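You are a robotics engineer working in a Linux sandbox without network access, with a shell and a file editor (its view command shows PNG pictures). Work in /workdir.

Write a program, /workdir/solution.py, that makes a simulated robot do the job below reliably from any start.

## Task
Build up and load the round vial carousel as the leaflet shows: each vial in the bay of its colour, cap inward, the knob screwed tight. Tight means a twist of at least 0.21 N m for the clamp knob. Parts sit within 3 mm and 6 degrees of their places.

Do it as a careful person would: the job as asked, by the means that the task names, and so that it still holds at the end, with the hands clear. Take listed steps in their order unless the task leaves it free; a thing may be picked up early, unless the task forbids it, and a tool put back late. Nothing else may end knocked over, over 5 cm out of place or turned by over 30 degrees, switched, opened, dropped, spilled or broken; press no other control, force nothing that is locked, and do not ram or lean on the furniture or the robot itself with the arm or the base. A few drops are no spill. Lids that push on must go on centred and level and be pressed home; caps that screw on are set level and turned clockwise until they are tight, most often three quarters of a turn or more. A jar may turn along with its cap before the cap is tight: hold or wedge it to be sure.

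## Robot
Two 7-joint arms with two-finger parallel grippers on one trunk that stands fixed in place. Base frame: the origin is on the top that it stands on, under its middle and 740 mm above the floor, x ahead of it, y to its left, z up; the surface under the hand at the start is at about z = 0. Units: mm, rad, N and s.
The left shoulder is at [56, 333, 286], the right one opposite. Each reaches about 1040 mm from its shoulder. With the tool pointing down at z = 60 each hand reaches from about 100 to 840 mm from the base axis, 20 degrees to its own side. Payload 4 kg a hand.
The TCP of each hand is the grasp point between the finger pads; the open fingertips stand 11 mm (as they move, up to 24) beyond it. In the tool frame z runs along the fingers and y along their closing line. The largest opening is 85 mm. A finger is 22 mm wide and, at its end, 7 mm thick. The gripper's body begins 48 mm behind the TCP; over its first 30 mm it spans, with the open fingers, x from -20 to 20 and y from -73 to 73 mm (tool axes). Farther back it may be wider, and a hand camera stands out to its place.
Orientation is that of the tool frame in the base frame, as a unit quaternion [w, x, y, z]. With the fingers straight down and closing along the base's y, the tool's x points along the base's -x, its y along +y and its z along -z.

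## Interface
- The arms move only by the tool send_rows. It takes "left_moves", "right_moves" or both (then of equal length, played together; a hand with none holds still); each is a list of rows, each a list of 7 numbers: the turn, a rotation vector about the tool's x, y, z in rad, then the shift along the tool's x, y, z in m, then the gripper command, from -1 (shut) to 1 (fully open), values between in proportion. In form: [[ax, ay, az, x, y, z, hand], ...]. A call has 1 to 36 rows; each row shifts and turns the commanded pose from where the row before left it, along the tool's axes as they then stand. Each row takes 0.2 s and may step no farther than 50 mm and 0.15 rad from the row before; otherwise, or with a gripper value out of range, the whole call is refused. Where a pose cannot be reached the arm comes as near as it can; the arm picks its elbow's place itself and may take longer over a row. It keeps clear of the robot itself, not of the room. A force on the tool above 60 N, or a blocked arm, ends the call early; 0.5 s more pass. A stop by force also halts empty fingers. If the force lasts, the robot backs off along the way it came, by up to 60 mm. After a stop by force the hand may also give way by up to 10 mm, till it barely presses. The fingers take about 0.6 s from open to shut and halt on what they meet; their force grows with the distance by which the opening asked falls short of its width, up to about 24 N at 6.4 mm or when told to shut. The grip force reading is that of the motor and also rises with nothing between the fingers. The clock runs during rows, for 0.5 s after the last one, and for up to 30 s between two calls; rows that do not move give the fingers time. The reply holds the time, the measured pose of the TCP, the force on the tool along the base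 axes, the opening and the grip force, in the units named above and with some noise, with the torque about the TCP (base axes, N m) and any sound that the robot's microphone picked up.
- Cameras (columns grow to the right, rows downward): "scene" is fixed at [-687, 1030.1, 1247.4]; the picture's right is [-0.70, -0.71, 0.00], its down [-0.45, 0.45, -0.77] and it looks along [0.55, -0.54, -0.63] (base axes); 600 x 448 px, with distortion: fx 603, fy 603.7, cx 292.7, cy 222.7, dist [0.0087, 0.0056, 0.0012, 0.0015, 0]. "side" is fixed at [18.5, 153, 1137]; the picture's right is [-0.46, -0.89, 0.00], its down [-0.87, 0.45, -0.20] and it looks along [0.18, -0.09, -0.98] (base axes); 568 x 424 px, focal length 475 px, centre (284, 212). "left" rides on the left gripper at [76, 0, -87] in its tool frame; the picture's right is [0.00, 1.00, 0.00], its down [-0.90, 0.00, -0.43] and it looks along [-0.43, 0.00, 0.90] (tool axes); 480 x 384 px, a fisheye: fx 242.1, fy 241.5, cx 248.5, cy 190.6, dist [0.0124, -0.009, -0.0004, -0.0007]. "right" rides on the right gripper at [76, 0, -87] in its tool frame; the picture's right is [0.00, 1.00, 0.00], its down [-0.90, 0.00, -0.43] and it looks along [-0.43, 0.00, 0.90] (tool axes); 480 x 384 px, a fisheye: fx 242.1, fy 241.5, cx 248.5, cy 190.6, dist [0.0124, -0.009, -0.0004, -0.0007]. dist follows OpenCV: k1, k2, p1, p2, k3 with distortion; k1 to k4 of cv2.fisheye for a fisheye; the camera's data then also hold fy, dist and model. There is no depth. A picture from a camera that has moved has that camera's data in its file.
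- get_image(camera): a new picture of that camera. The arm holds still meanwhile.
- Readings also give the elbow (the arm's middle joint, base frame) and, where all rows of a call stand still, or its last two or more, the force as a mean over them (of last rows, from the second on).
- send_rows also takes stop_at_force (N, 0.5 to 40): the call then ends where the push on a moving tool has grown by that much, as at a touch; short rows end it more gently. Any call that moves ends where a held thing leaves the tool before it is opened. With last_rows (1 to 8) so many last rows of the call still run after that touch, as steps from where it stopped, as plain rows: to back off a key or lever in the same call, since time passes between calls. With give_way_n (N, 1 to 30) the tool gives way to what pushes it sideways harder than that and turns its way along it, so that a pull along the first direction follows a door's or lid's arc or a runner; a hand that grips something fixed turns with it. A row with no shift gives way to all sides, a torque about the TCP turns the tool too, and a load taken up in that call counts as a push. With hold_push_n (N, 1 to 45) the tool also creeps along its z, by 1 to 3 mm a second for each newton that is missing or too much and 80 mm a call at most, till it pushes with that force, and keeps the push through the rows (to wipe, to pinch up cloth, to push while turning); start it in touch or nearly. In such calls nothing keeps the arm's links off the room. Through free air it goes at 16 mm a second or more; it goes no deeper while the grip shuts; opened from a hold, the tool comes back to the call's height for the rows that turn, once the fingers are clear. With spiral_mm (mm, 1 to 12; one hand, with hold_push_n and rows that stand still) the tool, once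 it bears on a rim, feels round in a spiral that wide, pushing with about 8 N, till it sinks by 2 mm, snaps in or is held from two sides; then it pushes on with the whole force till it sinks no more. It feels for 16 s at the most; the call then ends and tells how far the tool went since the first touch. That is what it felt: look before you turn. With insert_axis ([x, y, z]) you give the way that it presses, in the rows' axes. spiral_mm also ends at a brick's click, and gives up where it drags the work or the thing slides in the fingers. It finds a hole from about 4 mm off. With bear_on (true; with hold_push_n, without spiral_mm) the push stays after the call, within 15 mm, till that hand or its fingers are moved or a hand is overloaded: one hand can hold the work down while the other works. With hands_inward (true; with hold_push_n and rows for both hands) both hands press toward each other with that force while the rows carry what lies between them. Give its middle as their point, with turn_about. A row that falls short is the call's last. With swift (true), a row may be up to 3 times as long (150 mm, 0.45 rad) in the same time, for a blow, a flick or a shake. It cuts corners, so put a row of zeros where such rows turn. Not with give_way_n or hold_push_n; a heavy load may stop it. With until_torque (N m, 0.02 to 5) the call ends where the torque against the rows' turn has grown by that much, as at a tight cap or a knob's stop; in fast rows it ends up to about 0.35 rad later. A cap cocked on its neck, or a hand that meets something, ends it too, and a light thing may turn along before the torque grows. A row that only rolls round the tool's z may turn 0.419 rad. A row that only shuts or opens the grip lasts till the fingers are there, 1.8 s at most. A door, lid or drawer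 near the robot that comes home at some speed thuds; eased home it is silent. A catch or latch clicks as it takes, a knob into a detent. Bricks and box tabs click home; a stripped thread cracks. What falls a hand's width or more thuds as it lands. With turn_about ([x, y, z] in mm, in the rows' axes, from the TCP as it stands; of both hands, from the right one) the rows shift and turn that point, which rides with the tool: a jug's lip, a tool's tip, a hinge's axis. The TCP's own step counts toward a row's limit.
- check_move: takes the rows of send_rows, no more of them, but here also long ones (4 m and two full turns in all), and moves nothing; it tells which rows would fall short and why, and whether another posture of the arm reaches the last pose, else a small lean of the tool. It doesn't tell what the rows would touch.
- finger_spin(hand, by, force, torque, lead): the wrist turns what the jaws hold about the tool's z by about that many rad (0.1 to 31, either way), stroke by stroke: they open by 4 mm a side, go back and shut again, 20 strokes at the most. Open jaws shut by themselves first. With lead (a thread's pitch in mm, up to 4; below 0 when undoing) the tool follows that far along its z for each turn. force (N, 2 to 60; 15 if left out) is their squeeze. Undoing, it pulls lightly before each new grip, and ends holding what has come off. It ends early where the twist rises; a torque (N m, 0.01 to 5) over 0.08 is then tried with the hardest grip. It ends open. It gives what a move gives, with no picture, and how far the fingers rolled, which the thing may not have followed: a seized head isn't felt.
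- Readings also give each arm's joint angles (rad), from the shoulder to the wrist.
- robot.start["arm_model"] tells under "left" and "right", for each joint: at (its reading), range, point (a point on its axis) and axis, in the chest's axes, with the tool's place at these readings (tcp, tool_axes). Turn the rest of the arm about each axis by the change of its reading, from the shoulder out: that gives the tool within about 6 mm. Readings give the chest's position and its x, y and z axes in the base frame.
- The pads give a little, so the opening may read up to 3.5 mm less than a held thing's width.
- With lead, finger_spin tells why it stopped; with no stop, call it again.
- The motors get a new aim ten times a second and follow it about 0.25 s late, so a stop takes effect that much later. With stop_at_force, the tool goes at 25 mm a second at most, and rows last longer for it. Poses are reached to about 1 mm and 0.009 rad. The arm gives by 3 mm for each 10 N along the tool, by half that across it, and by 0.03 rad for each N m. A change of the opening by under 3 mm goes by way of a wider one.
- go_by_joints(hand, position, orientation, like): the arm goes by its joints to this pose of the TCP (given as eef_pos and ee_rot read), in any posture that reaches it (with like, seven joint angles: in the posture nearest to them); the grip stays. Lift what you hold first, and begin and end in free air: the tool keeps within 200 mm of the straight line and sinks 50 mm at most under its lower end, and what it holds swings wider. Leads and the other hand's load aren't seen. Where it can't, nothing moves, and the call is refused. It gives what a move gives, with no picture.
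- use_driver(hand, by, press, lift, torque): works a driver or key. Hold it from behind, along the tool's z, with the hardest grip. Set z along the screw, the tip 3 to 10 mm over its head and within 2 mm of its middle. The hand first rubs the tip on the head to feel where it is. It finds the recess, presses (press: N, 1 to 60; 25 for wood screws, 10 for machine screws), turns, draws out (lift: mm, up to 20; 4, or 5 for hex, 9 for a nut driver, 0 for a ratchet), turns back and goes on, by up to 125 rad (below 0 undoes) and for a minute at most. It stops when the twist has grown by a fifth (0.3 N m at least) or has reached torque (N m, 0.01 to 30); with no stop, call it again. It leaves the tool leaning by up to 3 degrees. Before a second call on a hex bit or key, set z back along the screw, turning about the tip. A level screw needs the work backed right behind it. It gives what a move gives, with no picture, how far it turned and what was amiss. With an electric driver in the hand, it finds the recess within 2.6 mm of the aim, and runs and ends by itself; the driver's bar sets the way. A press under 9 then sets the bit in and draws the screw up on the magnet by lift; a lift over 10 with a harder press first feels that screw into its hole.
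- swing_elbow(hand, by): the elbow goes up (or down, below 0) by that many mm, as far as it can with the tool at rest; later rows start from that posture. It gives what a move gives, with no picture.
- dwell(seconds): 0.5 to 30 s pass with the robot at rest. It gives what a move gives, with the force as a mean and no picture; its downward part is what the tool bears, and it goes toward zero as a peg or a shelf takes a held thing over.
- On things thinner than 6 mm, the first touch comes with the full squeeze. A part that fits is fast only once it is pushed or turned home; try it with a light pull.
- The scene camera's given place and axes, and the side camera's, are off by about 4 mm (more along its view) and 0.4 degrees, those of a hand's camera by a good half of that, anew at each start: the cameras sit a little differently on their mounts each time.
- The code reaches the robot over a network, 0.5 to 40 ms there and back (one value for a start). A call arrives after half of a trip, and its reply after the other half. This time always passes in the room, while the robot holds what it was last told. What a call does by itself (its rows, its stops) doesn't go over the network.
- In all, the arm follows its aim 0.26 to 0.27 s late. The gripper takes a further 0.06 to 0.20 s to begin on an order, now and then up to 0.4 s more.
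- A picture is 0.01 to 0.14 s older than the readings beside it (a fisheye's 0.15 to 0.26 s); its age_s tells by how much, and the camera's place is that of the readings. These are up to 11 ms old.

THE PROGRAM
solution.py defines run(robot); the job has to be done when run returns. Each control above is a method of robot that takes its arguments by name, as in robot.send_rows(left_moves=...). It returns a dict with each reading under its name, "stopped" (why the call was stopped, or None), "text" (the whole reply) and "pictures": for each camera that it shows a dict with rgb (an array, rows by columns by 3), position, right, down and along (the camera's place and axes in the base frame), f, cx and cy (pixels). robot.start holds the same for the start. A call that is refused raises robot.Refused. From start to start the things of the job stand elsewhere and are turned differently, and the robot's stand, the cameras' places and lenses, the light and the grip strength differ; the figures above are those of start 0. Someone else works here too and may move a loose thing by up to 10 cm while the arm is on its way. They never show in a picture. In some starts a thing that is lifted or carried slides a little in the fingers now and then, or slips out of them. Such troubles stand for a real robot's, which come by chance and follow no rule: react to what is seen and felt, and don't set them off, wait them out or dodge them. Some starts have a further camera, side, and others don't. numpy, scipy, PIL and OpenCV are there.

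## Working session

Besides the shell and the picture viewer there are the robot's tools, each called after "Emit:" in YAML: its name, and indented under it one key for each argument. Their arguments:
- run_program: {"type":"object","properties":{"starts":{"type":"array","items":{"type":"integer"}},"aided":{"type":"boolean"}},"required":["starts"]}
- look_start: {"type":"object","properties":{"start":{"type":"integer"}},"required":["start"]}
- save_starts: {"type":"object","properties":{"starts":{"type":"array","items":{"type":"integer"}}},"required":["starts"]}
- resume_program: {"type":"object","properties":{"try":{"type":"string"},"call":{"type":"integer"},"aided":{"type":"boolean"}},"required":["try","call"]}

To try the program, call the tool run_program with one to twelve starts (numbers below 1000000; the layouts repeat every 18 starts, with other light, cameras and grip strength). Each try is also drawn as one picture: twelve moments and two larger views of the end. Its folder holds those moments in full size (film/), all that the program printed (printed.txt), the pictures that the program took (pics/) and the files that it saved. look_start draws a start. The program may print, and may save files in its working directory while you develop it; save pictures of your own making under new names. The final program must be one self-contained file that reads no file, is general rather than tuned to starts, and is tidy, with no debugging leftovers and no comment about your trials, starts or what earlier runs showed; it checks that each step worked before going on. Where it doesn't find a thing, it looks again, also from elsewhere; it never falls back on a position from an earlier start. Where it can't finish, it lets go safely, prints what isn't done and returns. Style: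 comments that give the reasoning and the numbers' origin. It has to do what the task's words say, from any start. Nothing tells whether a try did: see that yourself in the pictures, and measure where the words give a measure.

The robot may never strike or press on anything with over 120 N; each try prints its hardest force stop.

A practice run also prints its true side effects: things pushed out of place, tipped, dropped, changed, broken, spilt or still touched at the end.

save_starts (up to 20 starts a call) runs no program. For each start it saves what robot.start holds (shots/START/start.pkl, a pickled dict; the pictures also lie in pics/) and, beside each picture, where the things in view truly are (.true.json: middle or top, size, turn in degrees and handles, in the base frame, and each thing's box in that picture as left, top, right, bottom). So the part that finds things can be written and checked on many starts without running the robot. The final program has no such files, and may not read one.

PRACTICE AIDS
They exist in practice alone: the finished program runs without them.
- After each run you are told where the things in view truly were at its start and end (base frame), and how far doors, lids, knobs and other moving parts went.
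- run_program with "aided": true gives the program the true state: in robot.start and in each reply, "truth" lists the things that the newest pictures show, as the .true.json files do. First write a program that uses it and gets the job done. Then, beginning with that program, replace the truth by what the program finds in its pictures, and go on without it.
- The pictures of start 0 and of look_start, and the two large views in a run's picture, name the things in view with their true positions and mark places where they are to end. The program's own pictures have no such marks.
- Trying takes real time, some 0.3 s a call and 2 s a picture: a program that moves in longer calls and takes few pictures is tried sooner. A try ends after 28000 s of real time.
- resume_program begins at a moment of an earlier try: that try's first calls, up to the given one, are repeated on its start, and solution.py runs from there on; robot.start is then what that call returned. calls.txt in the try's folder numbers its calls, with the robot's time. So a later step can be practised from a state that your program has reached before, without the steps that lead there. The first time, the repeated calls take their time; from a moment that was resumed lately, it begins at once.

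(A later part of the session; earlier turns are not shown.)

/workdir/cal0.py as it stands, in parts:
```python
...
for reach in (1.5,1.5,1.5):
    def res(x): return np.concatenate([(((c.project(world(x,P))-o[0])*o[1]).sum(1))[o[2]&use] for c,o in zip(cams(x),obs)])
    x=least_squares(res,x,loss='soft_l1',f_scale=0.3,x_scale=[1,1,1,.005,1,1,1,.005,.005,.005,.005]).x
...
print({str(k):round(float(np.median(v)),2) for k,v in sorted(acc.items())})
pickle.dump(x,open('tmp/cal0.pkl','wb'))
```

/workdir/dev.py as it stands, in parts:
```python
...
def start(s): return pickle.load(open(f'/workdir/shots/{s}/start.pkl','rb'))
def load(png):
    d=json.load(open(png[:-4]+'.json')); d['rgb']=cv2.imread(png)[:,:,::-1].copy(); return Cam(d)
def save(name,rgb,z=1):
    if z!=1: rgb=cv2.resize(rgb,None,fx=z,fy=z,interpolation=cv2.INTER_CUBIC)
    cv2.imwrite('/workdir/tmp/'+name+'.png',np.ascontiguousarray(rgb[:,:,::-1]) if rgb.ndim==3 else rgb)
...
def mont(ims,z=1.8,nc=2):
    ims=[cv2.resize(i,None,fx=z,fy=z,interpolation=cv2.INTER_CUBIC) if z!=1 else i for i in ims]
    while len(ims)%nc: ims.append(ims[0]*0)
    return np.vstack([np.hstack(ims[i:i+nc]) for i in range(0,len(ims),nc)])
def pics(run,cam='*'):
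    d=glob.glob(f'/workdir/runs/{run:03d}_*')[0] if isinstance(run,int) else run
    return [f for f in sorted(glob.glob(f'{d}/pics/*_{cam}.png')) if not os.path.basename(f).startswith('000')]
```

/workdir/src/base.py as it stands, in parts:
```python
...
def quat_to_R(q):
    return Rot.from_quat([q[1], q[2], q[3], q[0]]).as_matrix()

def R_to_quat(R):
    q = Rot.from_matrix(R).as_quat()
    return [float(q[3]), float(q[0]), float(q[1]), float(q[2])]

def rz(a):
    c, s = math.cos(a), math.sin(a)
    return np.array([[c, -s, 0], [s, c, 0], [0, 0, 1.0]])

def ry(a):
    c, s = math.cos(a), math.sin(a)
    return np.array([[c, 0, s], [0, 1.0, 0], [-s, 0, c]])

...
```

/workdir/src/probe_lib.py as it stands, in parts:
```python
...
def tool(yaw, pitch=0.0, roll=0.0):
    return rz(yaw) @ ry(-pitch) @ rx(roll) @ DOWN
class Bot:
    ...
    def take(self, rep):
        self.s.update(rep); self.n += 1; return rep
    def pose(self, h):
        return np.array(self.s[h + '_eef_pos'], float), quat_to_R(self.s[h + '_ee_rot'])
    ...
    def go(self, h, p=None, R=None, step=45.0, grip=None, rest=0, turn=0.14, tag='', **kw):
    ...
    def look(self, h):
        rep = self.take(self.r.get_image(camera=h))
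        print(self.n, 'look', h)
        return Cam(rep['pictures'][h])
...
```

View /workdir/tmp/m1.png

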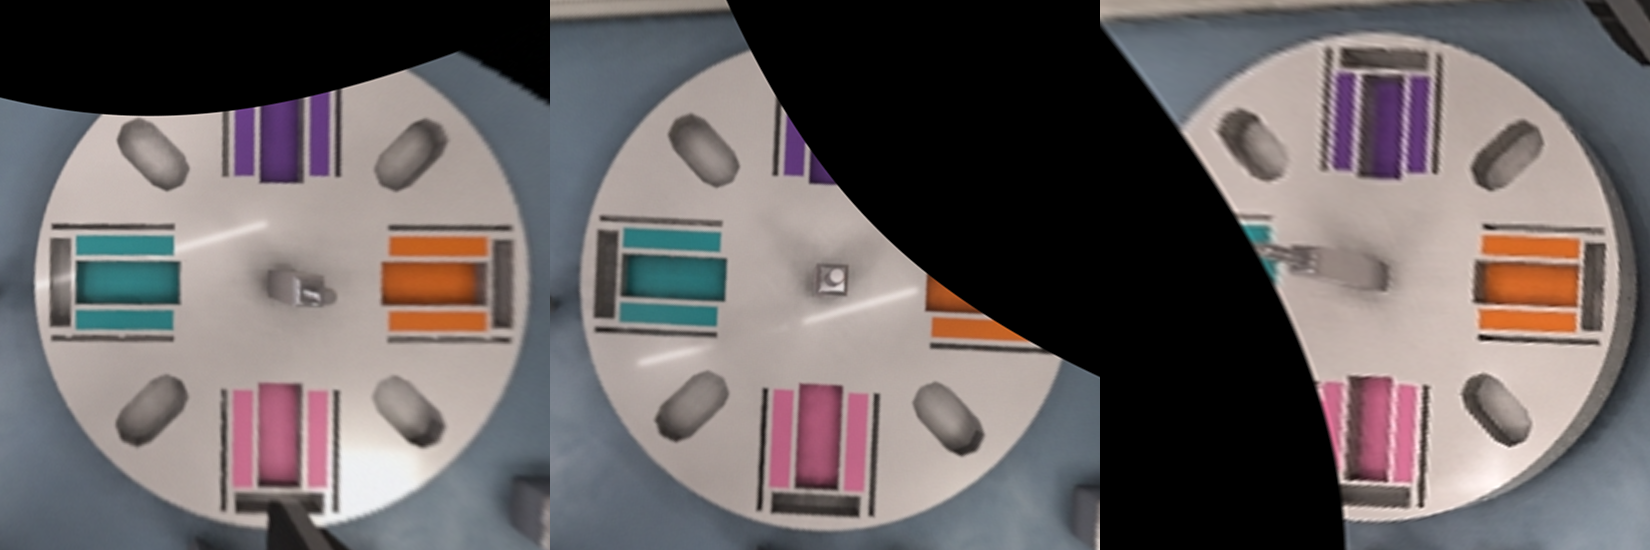

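View /workdir/tmp/m2.png

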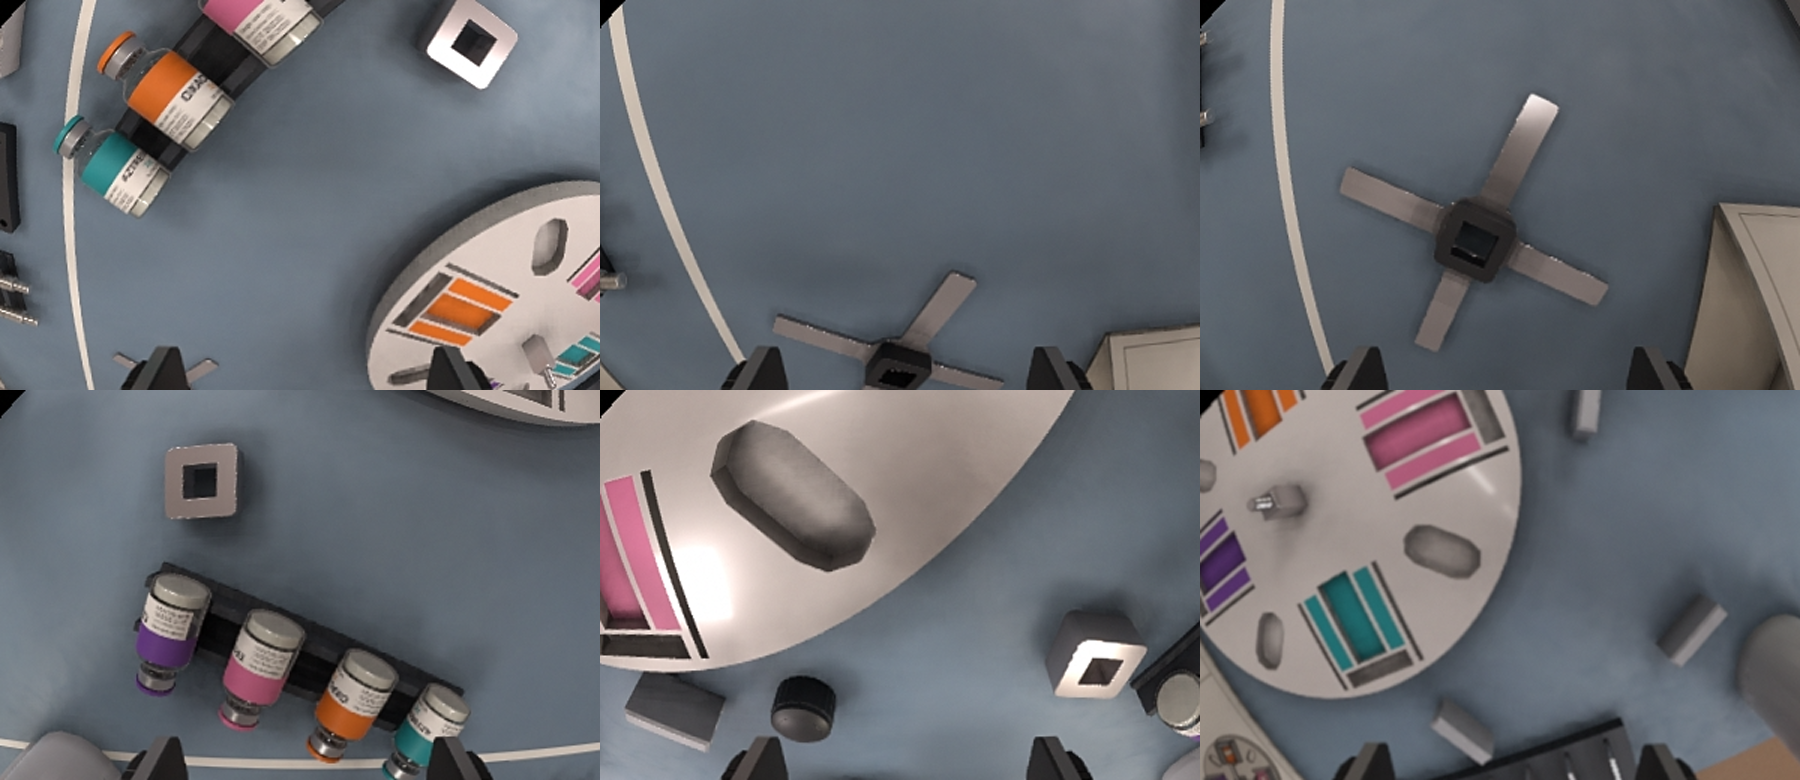

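```bash
cd /workdir; cat > src/k0.py <<'E'
from base import *
UPPER, FORE, WRIST = 420.8, 314.3, 309.5
SH = {'left': np.array([60, 330, 285.8]), 'right': np.array([60, -330, 285.8])}
SIGN = {'left': np.array([-1, 1, 1, 1, 1, 1, 1.]), 'right': np.array([1, 1, -1, 1, -1, 1, -1.])}
def wrap(a): return (a + np.pi) % (2 * np.pi) - np.pi
def ik(h, p, R, swivel=0.0):
    S = SH[h]; W = np.asarray(p, float) - R[:, 2] * WRIST; d = np.linalg.norm(W - S); e = (W - S) / d
    c = (d * d - UPPER ** 2 - FORE ** 2) / (2 * UPPER * FORE)
    if abs(c) > 1: return None
    q4 = math.acos(c)
    a = math.atan2(FORE * math.sin(q4), UPPER + FORE * c)
    side = np.cross([0, 0, 1.], e); side /= np.linalg.norm(side); up = np.cross(e, side)
    out = up * math.cos(swivel) + side * math.sin(swivel)
    u = e * math.cos(a) + out * math.sin(a); y = np.cross(out, e)
    M = np.stack([np.cross(y, u), y, u], 1)
    q1 = math.atan2(u[1], u[0]); q2 = math.acos(u[2])
    if abs(wrap(q1 - math.atan2(e[1], e[0]))) > 1.9: q1 = wrap(q1 + np.pi); q2 = -q2
    N = (rz(q1) @ ry(q2)).T @ M; q3 = math.atan2(N[1, 0], N[0, 0])
    N = (M @ ry(q4)).T @ R
    q5 = math.atan2(N[1, 2], N[0, 2]); q6 = math.acos(N[2, 2])
    N = (rz(q5) @ ry(q6)).T @ N; q7 = wrap(math.atan2(N[1, 0], N[0, 0]) + np.pi)
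    return np.array([q1, q2, q3, q4, q5, q6, q7]) * SIGN[h]
def fk(h, q):
    q = np.array(q) * SIGN[h]
    M = rz(q[0]) @ ry(q[1]) @ rz(q[2]); E = SH[h] + M[:, 2] * UPPER
    M = M @ ry(q[3]); W = E + M[:, 2] * FORE
    M = M @ rz(q[4]) @ ry(q[5]) @ rz(q[6] - np.pi)
    return E, W, W + M[:, 2] * WRIST, M
E
cd src; python3 -c "
from k0 import *
import pickle
np.set_printoptions(precision=3,suppress=True)
for s in (0,5,12):
  d=pickle.load(open(f'../shots/{s}/start.pkl','rb'))
  for h in ('left','right'):
    E,W,p,M=fk(h,d[h+'_joint angles']); print(d[h+'_joint angles'],E-d[h+'_elbow'],p-d[h+'_eef_pos'],Rot.from_matrix(M@quat_to_R(d[h+'_ee_rot']).T).as_rotvec(), d[h+'_elbow'])
    q=ik(h,p,M,0.3); print('  ',q, fk(h,q)[2]-p, fk(h,q)[0])
"
```

```text
[-0.935, 0.572, -1.543, 1.599, 0.574, 1.531, 2.513] [14.563 -2.324 -4.083] [15.741  1.985 -6.861] [ 0.001  0.    -0.001] [180.7, 515.6, 643.7]
   [-0.69   0.284 -0.914  1.599  0.23   1.37   2.89 ] [0. 0. 0.] [150.993 405.14  689.714]
[0.745, 0.361, -0.054, 1.518, 0.019, 1.262, 2.34] [-0.543  4.467 -1.623] [ 1.74  -0.566  0.297] [ 0.001 -0.    -0.   ] [169.8, -233.7, 681.1]
   [ 1.221  0.418  0.651  1.518 -0.26   1.292  2.601] [ 0. -0. -0.] [ 118.441 -169.591  670.412]
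[-0.01, 0.066, 0.45, 1.627, -0.03, 1.456, -2.679] [-3.849 -6.122  1.984] [-6.014 -0.546  0.331] [-0.001  0.     0.   ] [91.6, 336.4, 703.7]
   [-1.58   0.2   -1.385  1.627  0.196  1.48  -2.962] [ 0.  0. -0.] [ 59.232 413.551 698.221]
[0.852, 0.424, -0.002, 1.372, 0.0, 1.344, 2.29] [-2.303  4.191  2.538] [ 0.799 -0.096  0.054] [ 0.002 -0.     0.   ] [176.3, -203.9, 666.8]
   [ 1.212  0.471  0.577  1.372 -0.256  1.372  2.51 ] [0. 0. 0.] [ 127.067 -151.414  660.876]
[-1.492, 0.089, 0.084, 1.679, -0.007, 1.374, -1.564] [4.744 1.486 1.235] [-1.2   -0.822  0.152] [-0.     0.001 -0.001] [58.2, 365.8, 703.7]
   [-2.609  0.217 -1.267  1.679  0.21   1.401 -1.828] [-0. -0.  0.] [-18.006 375.999 696.74 ]
[0.888, 0.417, 0.066, 1.386, -0.028, 1.34, 2.32] [-6.263  2.723 -0.259] [ 0.415 -1.62   0.186] [-0.     0.001 -0.   ] [173.8, -200.5, 670.8]
   [ 1.212  0.464  0.585  1.386 -0.255  1.368  2.517] [-0.  0. -0.] [ 126.206 -153.721  662.118]
```

```bash
cd /workdir/src; python3 -c "
from k0 import *
import pickle,re
from scipy.optimize import least_squares
np.set_printoptions(precision=3,suppress=True)
D={'left':[],'right':[]}
for s in range(18):
  d=pickle.load(open(f'../shots/{s}/start.pkl','rb'))
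  for h in D: D[h].append((d[h+'_joint angles'],np.array(d[h+'_eef_pos'])))
for r in ('004_start0','005_start0'):
  for l in open(f'../runs/{r}/printed.txt'):
    m=re.search(r' ([lr]) \[(.*?)\] err \[(.*?)\].* t \S+ (\[.*\])',l)
    if m: D['left' if m[1]=='l' else 'right'].append((eval(m[4]),np.array(m[2].split(),float)+np.array(m[3].split(),float)))
def fk2(h,q,x):
    q=np.array(q)*SIGN[h]
    M=rz(q[0])@ry(q[1]); S=SH[h]+M[:,1]*x[0]+[0,0,x[6]]; M=M@rz(q[2]); E=S+M[:,2]*x[3]+M[:,1]*x[1]
    M=M@ry(q[3]); W=E+M[:,2]*x[4]; M=M@rz(q[4])@ry(q[5]); W=W+M[:,1]*x[2]
    return W+M[:,2]*x[5]
for h in D:
    f=lambda x:np.concatenate([fk2(h,q,x)-p for q,p in D[h]])
    r=least_squares(f,[0,0,0,420.8,314.3,309.5,0]); print(h,len(D[h]),r.x,np.std(r.fun),np.abs(r.fun).max())
"
```

```text
left 59 [ 11.748 -12.67   -0.364 420.672 314.391 308.677  -0.707] 0.2535456394108522 0.7612834325465769
right 64 [-11.698  12.897   0.19  420.545 314.456 309.458   0.17 ] 0.3518219604026549 1.1194689900758448
```

```bash
cd /workdir; sed -e 's|^K=.*|K=[load(f) for f in pics(5,"left")[:7]]|' -e 's/cal0.pkl/cal1.pkl/' cal0.py > cal1.py; python3 cal1.py | cut -c1-700
```

```text
0.50950724 [ 3.53686e+02  6.32290e+01  3.34960e+01 -4.00000e-03]
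0.4540965 [ 3.54196e+02  6.37650e+01  3.43720e+01 -4.00000e-03]
0.5058456 [ 3.51205e+02  6.43380e+01  3.39970e+01 -4.00000e-03]
0.53850526 [ 3.50707e+02  6.46150e+01  3.43890e+01 -3.00000e-03]
0.49906105 [ 3.49769e+02  6.13070e+01  3.49680e+01 -4.00000e-03]
0.41945213 [ 3.50323e+02  6.11680e+01  3.36350e+01 -3.00000e-03]
0.4192291 [ 3.52397e+02  6.00520e+01  3.45290e+01 -6.00000e-03]
[352.0249, 62.3861, 28.0256, -0.0006, -0.4462, -4.6728, 5.0072, 0.0005, 0.0023, 0.0041, 0.9985] 0.26508273133645543
[352.031, 62.3972, 24.2615, -0.0007, -0.4518, -6.2974, 8.4673, 0.0005, 0.0022, 0.004, 0.9985] 0.2627500232844425
[352.0313, 62.4022, 24.495, -0.0007, -0.4439, -6.2101, 8.2597, 0.0005, 0.0022, 0.004, 0.9986] 0.2607946925539614
[0.0071, 0.0957, -0.1723, 0.0] 201 0.3047962873043794
[-0.066, 0.1203, -0.3011, -0.0] 209 0.2803321238929295
[-0.0137, 0.0916, -0.0435, 0.0007] 179 0.27106695187969
[0.03, 0.0536, -0.0122, 0.0004] 225 0.21840618573411777
[0.0511, 0.1021, 0.2784, -0.0006] 192 0.2315926725060029
[0.043, -0.1203, -0.0608, -0.0004] 165 0.23730302458613267
[-0.1009, -0.2909, 0.0302, -0.0008] 99 0.21203324428015366
{'slotA0': -0.15, 'slotA1': -0.08, 'slotA2': -0.24, 'slotA3': -0.06, 'slotB0': -0.17, 'slotB1': -0.31, 'slotB2': -0.16, 'slotB3': -0.04, 'stop0': -0.25, 'stop1': -0.42, 'stop2': -0.31, 'stop3': -0.21, 'stripA0': -0.28, 'stripA1': -0.27, 'stripA2': -0.26, 'stripA3': -0.2, 'stripB0': -0.27, 'stripB1': -0.34, 'stripB2': -0.28, 'stripB3': -0.23, 'vial0': 0.14, 'vial1': -0.57, 'vial2': 0.1, 'vial3': 0.03}
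```

```bash
cd /workdir; sed -e 's|^K=.*|K=[load(f) for f in pics(4)[:8]+pics(3)]|' -e 's/cal0.pkl/cal2.pkl/' cal0.py > cal2.py; python3 cal2.py | cut -c1-700 | tail -18;  sed -i -e 's|def res(x): return np.concatenate(\[|def res(x): return np.concatenate([[10*(x[2]-31)]]+[|' cal1.py; python3 cal1.py | tail -9 | cut -c1-200
```

```text
[353.4308, 63.0387, 31.3643, 0.0006, 2.378, -2.0406, 2.5167, 0.0017, -0.0012, -0.0023, 0.9983] 0.165889508776384
[353.4311, 63.0381, 31.371, 0.0006, 2.3565, -2.0383, 2.5085, 0.0017, -0.0013, -0.0023, 0.9983] 0.16978501256579376
[353.4311, 63.038, 31.3712, 0.0006, 2.3562, -2.0387, 2.5084, 0.0017, -0.0013, -0.0023, 0.9983] 0.17000791487291086
[0.0639, -0.1692, 0.1742, -0.001] 226 0.17758450755907618
[0.0346, -0.0123, 0.0963, -0.0003] 196 0.1768225889114699
[-0.0087, 0.0398, -0.0429, 0.0004] 239 0.09094200275838936
[0.0346, 0.0498, -0.3297, -0.0002] 201 0.18110748783233996
[-0.0482, 0.0515, -0.1926, 0.0004] 207 0.09754488568046607
[0.1604, -0.0448, -0.0228, -0.0005] 214 0.20228732922685583
[-0.1778, 0.009, -0.1052, 0.0] 223 0.08252311066665632
[0.1144, 0.0926, -0.2121, 0.0002] 220 0.17458787027639666
[0.1121, -0.0396, -0.1353, -0.0002] 192 0.1784136447048802
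[0.153, 0.0421, -0.1975, 0.0001] 191 0.17859924782175407
[-0.1813, -0.1979, 0.1607, -0.0007] 115 0.18639894587771644
[-0.2555, -0.0648, 0.0132, -0.0001] 120 0.19761711395948567
[-0.2023, 0.0754, 0.0522, -0.0003] 171 0.14238399794643464
[-0.0363, -0.0029, 0.2847, 0.0] 173 0.1393375109263081
{'slotA0': -0.01, 'slotA1': -0.4, 'slotA2': -0.17, 'slotA3': 0.1, 'slotB0': -0.21, 'slotB1': -0.48, 'slotB2': 0.02, 'slotB3': 0.07, 'stop0': -0.22, 'stop1': -0.39, 'stop2': -0.22, 'stop3': 0.16, 'stripA0': -0.08, 'stripA1': -0.27, 'stripA2': -0.11, 'stripA3': 0.03, 'stripB0': -0.13, 'stripB1': -0.25, 'stripB2': -0.04, 'stripB3': -0.02, 'vial0': 0.24, 'vial1': -0.25, 'vial2': 0.27, 'vial3': 0.3}
[352.0097, 62.4103, 31.0, -0.0007, -0.4468, -3.3943, 2.3898, 0.0005, 0.0022, 0.0041, 0.9986] 0.2616535549015816
[0.0141, 0.0835, -0.1932, -0.0] 200 0.3067328477838164
[-0.0649, 0.1172, -0.2982, -0.0] 209 0.2810150454279491
[-0.026, 0.0949, -0.0413, 0.0007] 179 0.2702353355461786
[0.0316, 0.0563, -0.008, 0.0004] 225 0.21611592262498633
[0.0553, 0.0985, 0.2767, -0.0006] 192 0.23158469476435106
[0.0475, -0.1221, -0.0569, -0.0004] 165 0.2372196876278208
[-0.1089, -0.2885, 0.0304, -0.0008] 99 0.20562144338668417
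{'slotA0': -0.15, 'slotA1': -0.1, 'slotA2': -0.24, 'slotA3': -0.07, 'slotB0': -0.17, 'slotB1': -0.3, 'slotB2': -0.17, 'slotB3': -0.05, 'stop0': -0.25, 'stop1': -0.41, 'stop2': -0.3, 'stop3': -0.21, 's
```

```bash
cd /workdir; cat > src/k0.py <<'E'
UPPER, FORE, WRIST = 420.7, 314.4, 309.3
SH = {'left': np.array([60, 330, 285.8]), 'right': np.array([60, -330, 285.8])}
SIGN = {'left': np.array([-1, 1, 1, 1, 1, 1, 1.]), 'right': np.array([1, 1, -1, 1, -1, 1, -1.])}
SIDE = {'left': 1.0, 'right': -1.0}
def wrap(a): return (a + np.pi) % (2 * np.pi) - np.pi
def ik0(h, p, R, swivel=0.0):
    S = SH[h]; W = np.asarray(p, float) - R[:, 2] * WRIST; d = np.linalg.norm(W - S); e = (W - S) / d
    c = (d * d - UPPER ** 2 - FORE ** 2) / (2 * UPPER * FORE)
    if abs(c) > 1: return None
    q4 = math.acos(c)
    a = math.atan2(FORE * math.sin(q4), UPPER + FORE * c)
    side = np.cross([0, 0, 1.], e); side /= np.linalg.norm(side); up = np.cross(e, side)
    out = up * math.cos(swivel) + side * math.sin(swivel)
    u = e * math.cos(a) + out * math.sin(a); y = np.cross(out, e)
    M = np.stack([np.cross(y, u), y, u], 1)
    q1 = math.atan2(u[1], u[0]); q2 = math.acos(u[2])
    if abs(wrap(q1 - math.atan2(e[1], e[0]))) > 1.9: q1 = wrap(q1 + np.pi); q2 = -q2
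    N = (rz(q1) @ ry(q2)).T @ M; q3 = math.atan2(N[1, 0], N[0, 0])
    N = (M @ ry(q4)).T @ R
    q5 = math.atan2(N[1, 2], N[0, 2]); q6 = math.acos(N[2, 2])
    N = (rz(q5) @ ry(q6)).T @ N; q7 = wrap(math.atan2(N[1, 0], N[0, 0]) + np.pi)
    return np.array([q1, q2, q3, q4, q5, q6, q7]) * SIGN[h]
def fk(h, q):
    q = np.array(q) * SIGN[h]
    M = rz(q[0]) @ ry(q[1]); S = SH[h] + M[:, 1] * 11.8 * SIDE[h]; M = M @ rz(q[2]); E = S + M[:, 2] * UPPER - M[:, 1] * 12.8 * SIDE[h]
    M = M @ ry(q[3]); W = E + M[:, 2] * FORE
    M = M @ rz(q[4]) @ ry(q[5]) @ rz(q[6] - np.pi)
    return E, W, W + M[:, 2] * WRIST, M
def ik(h, p, R, swivel=0.0):
    t = np.array(p, float)
    for _ in range(3):
        q = ik0(h, t, R, swivel)
        if q is None: return None
        t = t + p - fk(h, q)[2]
    return q
def jump(b, h, p, R, swivel=0.0):
    q = ik(h, np.array(p, float), R, swivel)
    rep = b.take(b.r.go_by_joints(hand=h, position=[float(v) for v in p], orientation=R_to_quat(R), like=[float(v) for v in q]))
    b.aim[h] = (np.array(p, float), R)
    p1, R1 = b.pose(h)
    print(b.n, 'jump', h, np.round(p, 1), 'err', np.round(p1 - p, 1), np.round(Rot.from_matrix(R1 @ R.T).as_rotvec(), 3), 'q', np.round(q, 2), 'dq', np.round(rep[h + '_joint angles'] - q, 2), 't', rep['time'], rep['stopped'], [l for l in rep['text'].split('\n') if not l.startswith(('left_', 'right_', 'time', 'chest', 'left joints', 'right joints'))])
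def settle(b, h, p, R, tol=0.35, tries=6):
    for i in range(tries):
        p1, R1 = b.pose(h); e = p - p1; r = Rot.from_matrix(R @ R1.T).as_rotvec()
        if np.abs(e[:2]).max() < tol and abs(r[2]) < 0.003: break
        b.go(h, b.aim[h][0] + e * 0.7, Rot.from_rotvec(r * [0, 0, 0.7]).as_matrix() @ b.aim[h][1], tag='settle')
    print('   settled', np.round(b.pose(h)[0] - p, 2), np.round(Rot.from_matrix(b.pose(h)[1] @ R.T).as_rotvec(), 3))
def opening(mm): return mm / 42.5 - 1
E
cat > src/p5.py <<'E'
def run(robot):
    b = Bot(robot)
    jump(b, 'right', [350, -250, 250], tool(0))
    jump(b, 'left', [380, 300, 250], tool(1.57))
    for p, yaw in (([350, 400, 150], 1.57), ([300, 300, 110], 3.14), ([400, 300, 110], 1.57), ([400, 350, 120], 0.6), ([330, 300, 110], 4.7)):
        jump(b, 'left', p, tool(yaw)); b.go('left', rest=1); b.look('left')
    yaw = math.radians(89.28)
    jump(b, 'left', [368, 359.3, 100], tool(yaw))
    b.go('left', grip=opening(16), rest=3); b.look('left')
    b.go('left', [368, 359.3, 46], step=15, rest=1)
    settle(b, 'left', np.array([368, 359.3, 46]), tool(yaw))
    b.go('left', grip=-1, rest=4); print(b.s['left_grip_force'])
    b.look('left')
    b.go('left', [368, 359.3, 60], step=3, rest=1)
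    b.go('left', [368, 359.3, 120], step=30, rest=2); b.look('left')
    jump(b, 'left', [350, 150, 160], tool(0))
    jump(b, 'right', [350, 30, 175], tool(math.pi / 2, 1.12), -0.6)
    b.go('right', rest=2); b.look('right'); b.look('left')
    jump(b, 'right', [350, -250, 250], tool(0))
E
cat src/base.py src/probe_lib.py src/k0.py src/p5.py > solution.py
```

```text
(no output)
```

Emit:
run_program:
  starts: [0]
  aided: true

```text
start 0: the program ran to its end; ended at 87 s after 38 calls; force stops 0; side effects: vt fin4 is still touched; picture: runs/006_start0/film.png
truly, at the start (base frame, mm): bay fin middle [232.0, 361.0, 22.0], turned -91.0 degrees; bay fin middle [266.0, 360.0, 22.0], turned -91.0 degrees; bay fin middle [300.0, 360.0, 22.0], turned -91.0 degrees; bay fin middle [334.0, 360.0, 22.0], turned -91.0 degrees; bay fin middle [368.0, 359.0, 22.0], turned -91.0 degrees; bay fin middle [402.0, 359.0, 22.0], turned -91.0 degrees; bay fin middle [436.0, 358.0, 22.0], turned -91.0 degrees; bay fin middle [470.0, 358.0, 22.0], turned -91.0 degrees; end stop middle [159.0, 86.0, 17.0], turned 151.0 degrees; end stop middle [330.0, 270.0, 17.0], turned 22.0 degrees; end stop middle [583.0, 383.0, 17.0], turned 68.0 degrees; end stop middle [144.0, 258.0, 17.0], turned 120.0 degrees; orange cap vial middle [272.0, -244.0, 27.0], turned 156.0 degrees; purple cap vial middle [179.0, -202.0, 27.0], turned -24.0 degrees; teal cap vial middle [318.0, -264.0, 27.0], turned 156.0 degrees; pink cap vial middle [225.0, -222.0, 27.0], turned -24.0 degrees
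truly, at the end (base frame, mm): bay fin middle [232.0, 361.0, 22.0], turned -91.0 degrees; bay fin middle [266.0, 360.0, 22.0], turned -91.0 degrees; bay fin middle [300.0, 360.0, 22.0], turned -91.0 degrees; bay fin middle [334.0, 360.0, 22.0], turned -91.0 degrees; bay fin middle [349.0, 150.0, 137.0], turned 180.0 degrees; bay fin middle [402.0, 359.0, 22.0], turned -91.0 degrees; bay fin middle [436.0, 358.0, 22.0], turned -91.0 degrees; bay fin middle [470.0, 358.0, 22.0], turned -91.0 degrees; end stop middle [159.0, 86.0, 17.0], turned 151.0 degrees; end stop middle [330.0, 270.0, 17.0], turned 22.0 degrees; end stop middle [583.0, 383.0, 17.0], turned 68.0 degrees; end stop middle [144.0, 258.0, 17.0], turned 120.0 degrees; orange cap vial middle [272.0, -244.0, 27.0], turned 156.0 degrees; purple cap vial middle [179.0, -202.0, 27.0], turned -24.0 degrees; teal cap vial middle [318.0, -264.0, 27.0], turned 156.0 degrees; pink cap vial middle [225.0, -222.0, 27.0], turned -24.0 degrees
 t 55.6 [-0.127, 0.511, -0.031, 2.299, 0.047, 0.328, 1.637]
22 settle l [368.9 358.8  46.1] err [-0.5 -0.3 -0. ] [-0.    -0.003  0.002] F [1.2, -0.6, 1.0] T [0.0, 0.0, -0.03] w 16.0 t 56.3 [-0.12, 0.513, -0.031, 2.297, 0.045, 0.33, 1.632]
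23 settle l [368.6 359.4  46.1] err [-0.3 -0.7 -0.1] [-0.    -0.003  0.003] F [-0.7, -1.0, -0.1] T [0.03, 0.02, -0.03] w 16.0 t 57.1 [-0.122, 0.513, -0.031, 2.297, 0.045, 0.33, 1.632]
24 settle l [368.4 359.8  46.1] err [ 0.7 -0.1 -0.3] [-0.    -0.003  0.004] F [-0.8, -0.7, -0.1] T [0.01, -0.01, -0.02] w 16.0 t 57.8 [-0.126, 0.513, -0.031, 2.293, 0.045, 0.332, 1.634]
25 settle l [367.7 359.5  46.2] err [-0.2 -0.   0.8] [-0.    -0.003 -0.004] F [0.0, -0.2, -0.5] T [0.02, 0.02, -0.05] w 16.0 t 58.5 [-0.127, 0.51, -0.035, 2.297, 0.051, 0.332, 1.641]
26 settle l [368.  359.4  45.5] err [-0.   0.4  0.1] [-0.    -0.003  0.003] F [0.1, 0.8, -0.2] T [0.03, 0.04, -0.02] w 16.0 t 59.2 [-0.126, 0.515, -0.031, 2.297, 0.047, 0.328, 1.634]
27 settle l [368.  359.   45.8] err [-0.1  0.7 -0.3] [-0.    -0.003  0.003] F [-0.4, 0.1, -0.5] T [-0.02, 0.03, -0.01] w 16.0 t 60.0 [-0.126, 0.515, -0.031, 2.297, 0.047, 0.328, 1.634]
   settled [-0.1  0.4 -0.5] [-0.    -0.003  0.001]
28  l [368.  359.   45.8] err [-0.2  0.7 -0.3] [-0.    -0.003  0.003] F [-0.4, -0.08, 0.02] T [0.01, 0.02, 0.01] w 2.9 t 61.9 [-0.126, 0.515, -0.031, 2.297, 0.047, 0.328, 1.634]
19.4
29 look left
30  l [368.  359.3  60. ] err [-0.7  0.3 -1.1] [-0.    -0.003  0.003] F [-0.7, -0.1, -2.0] T [0.01, -0.02, 0.0] w 2.9 t 63.6 [-0.11, 0.473, -0.01, 2.29, 0.01, 0.377, 1.67]
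31  l [368.  359.3 120. ] err [-0.3 -0.4 -0.6] [-0.    -0.003  0.003] F [-0.2, 0.27, 0.22] T [0.0, 0.01, 0.03] w 2.9 t 65.0 [-0.119, 0.311, -0.024, 2.222, 0.012, 0.607, 1.665]
32 look left
33 jump left [350 150 160] err [-0.5 -0.3  0.5] [0.002 0.    0.006] q [ 0.55  0.28  0.    2.07 -0.    0.79  2.59] dq [ 0.01 -0.    0.01 -0.    0.    0.   -0.01] t 68.4 None []
34 jump right [350  30 175] err [0.4 0.3 0.5] [-0.001 -0.002  0.   ] q [-0.31  0.86 -0.84  2.32 -1.87  0.5   0.05] dq [ 0.01 -0.02  0.02  0.    0.01  0.02 -0.02] t 77.2 None []
35  r [350.  30. 175.] err [0.3 0.3 0.5] [-0.001 -0.002  0.   ] F [-0.16, 0.13, 0.13] T [-0.02, 0.01, 0.0] w 85.2 t 78.3 [-0.3, 0.848, -0.813, 2.323, -1.857, 0.524, 0.033]
36 look right
37 look left
38 jump right [ 350 -250  250] err [-0.4  0.3 -0.1] [0.    0.006 0.002] q [ 0.27  0.05  0.    2.   -0.    1.09  2.88] dq [-0.14  0.01 -0.15 -0.01  0.01  0.01 -0.01] t 87.2 None []
```

```bash
cd /workdir; cat runs/006_start0/printed.txt | cut -c1-300 | grep -v look | head -20; python3 -c "
from dev import *
L=pics(6,'left'); R=pics(6,'right'); print(len(L),len(R))
save('m2',mont([load(f).rgb[:300,40:440] for f in L[:8]+R],1.45,3))
"
```

```text
1 jump right [ 350 -250  250] err [ 0.1 -0.5  0.3] [ 0.002 -0.002  0.   ] q [ 0.27  0.05  0.    2.   -0.    1.09  2.88] dq [ 0.05 -0.    0.06  0.   -0.    0.    0.01] t 2.3 None []
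2 jump left [380 300 250] err [ 0.  -0.2  0.1] [ 0.     0.003 -0.005] q [ 0.09  0.1  -0.    1.95  0.    1.09  1.48] dq [-0.07  0.   -0.07 -0.01  0.01  0.   -0.  ] t 6.9 None []
3 jump left [350 400 150] err [ 0.   0.4 -0.2] [0.    0.003 0.004] q [-0.24  0.22 -0.    2.2   0.    0.72  1.81] dq [ 0.03  0.    0.03 -0.   -0.01  0.    0.01] t 8.7 None []
4  l [350. 400. 150.] err [0.2 0.1 0. ] [0.    0.003 0.004] F [-0.08, -0.14, 0.0] T [-0.02, 0.0, 0.0] w 85.2 t 9.6 [-0.211, 0.222, 0.033, 2.203, -0.009, 0.721, 1.82]
6 jump left [300 300 110] err [-0.1 -0.1  0.5] [ 0.002 -0.002 -0.002] q [ 0.12  0.22 -0.    2.43  0.    0.49 -0.12] dq [ 0.01 -0.    0.01  0.    0.    0.    0.  ] t 15.9 None []
7  l [300. 300. 110.] err [-0.1  0.   0.5] [ 0.002 -0.002 -0.002] F [-0.17, -0.27, -0.04] T [0.03, 0.0, -0.02] w 85.2 t 16.8 [0.126, 0.22, 0.007, 2.424, 0.0, 0.496, -0.117]
9 jump left [400 300 110] err [ 0.8  0.  -0.1] [ 0.003 -0.     0.004] q [ 0.09  0.39  0.    2.14 -0.    0.62  1.49] dq [-0.02  0.   -0.03 -0.    0.02  0.   -0.02] t 22.1 None []
10  l [400. 300. 110.] err [ 0.8 -0.1 -0.1] [ 0.003 -0.     0.004] F [-0.17, 0.15, 0.17] T [0.0, -0.01, -0.01] w 85.2 t 23.1 [0.065, 0.389, -0.028, 2.133, 0.021, 0.621, 1.463]
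12 jump left [400 350 120] err [-0.4  0.5  0. ] [-0.001  0.002  0.001] q [-0.06  0.36 -0.    2.13  0.    0.65  2.6 ] dq [-0.03  0.   -0.04 -0.    0.02  0.   -0.02] t 27.0 None []
13  l [400. 350. 120.] err [-0.3  0.3  0.1] [-0.001  0.002  0.001] F [0.06, -0.13, -0.08] T [0.01, -0.03, -0.03] w 85.2 t 27.9 [-0.094, 0.365, -0.038, 2.122, 0.021, 0.656, 2.583]
15 jump left [330 300 110] err [-0.3 -0.5  0.1] [ 0.001 -0.001  0.001] q [ 0.11  0.27 -0.    2.34  0.    0.53 -1.67] dq [ 0.02 -0.    0.02  0.   -0.01 -0.    0.01] t 40.9 None []
16  l [330. 300. 110.] err [-0.2 -0.5  0.2] [ 0.001 -0.001  0.001] F [-0.04, -0.09, -0.2] T [0.01, -0.01, -0.01] w 85.2 t 41.8 [0.129, 0.271, 0.023, 2.342, -0.009, 0.525, -1.66]
18 jump left [368.  359.3 100. ] err [0.3 0.1 0.2] [-0.    -0.003  0.001] q [-0.1   0.36 -0.    2.24  0.    0.54  1.68] dq [-0.03  0.   -0.04  0.    0.03 -0.   -0.03] t 52.1 None []
19  l [368.  359.3 100. ] err [0.3 0.1 0.2] [-0.    -0.003  0.001] F [0.27, 0.08, -0.17] T [-0.01, 0.0, 0.04] w 16.0 t 54.1 [-0.131, 0.361, -0.04, 2.244, 0.026, 0.534, 1.651]
21  l [368.  359.3  46. ] err [-1.3  0.7 -0.2] [-0.    -0.003  0.001] F [-0.2, 0.0, 0.4] T [-0.01, -0.02, -0.02] w 16.0 t 55.6 [-0.127, 0.511, -0.031, 2.299, 0.047, 0.328, 1.637]
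22 settle l [368.9 358.8  46.1] err [-0.5 -0.3 -0. ] [-0.    -0.003  0.002] F [1.2, -0.6, 1.0] T [0.0, 0.0, -0.03] w 16.0 t 56.3 [-0.12, 0.513, -0.031, 2.297, 0.045, 0.33, 1.632]
23 settle l [368.6 359.4  46.1] err [-0.3 -0.7 -0.1] [-0.    -0.003  0.003] F [-0.7, -1.0, -0.1] T [0.03, 0.02, -0.03] w 16.0 t 57.1 [-0.122, 0.513, -0.031, 2.297, 0.045, 0.33, 1.632]
24 settle l [368.4 359.8  46.1] err [ 0.7 -0.1 -0.3] [-0.    -0.003  0.004] F [-0.8, -0.7, -0.1] T [0.01, -0.01, -0.02] w 16.0 t 57.8 [-0.126, 0.513, -0.031, 2.293, 0.045, 0.332, 1.634]
25 settle l [367.7 359.5  46.2] err [-0.2 -0.   0.8] [-0.    -0.003 -0.004] F [0.0, -0.2, -0.5] T [0.02, 0.02, -0.05] w 16.0 t 58.5 [-0.127, 0.51, -0.035, 2.297, 0.051, 0.332, 1.641]
26 settle l [368.  359.4  45.5] err [-0.   0.4  0.1] [-0.    -0.003  0.003] F [0.1, 0.8, -0.2] T [0.03, 0.04, -0.02] w 16.0 t 59.2 [-0.126, 0.515, -0.031, 2.297, 0.047, 0.328, 1.634]
9 1
```

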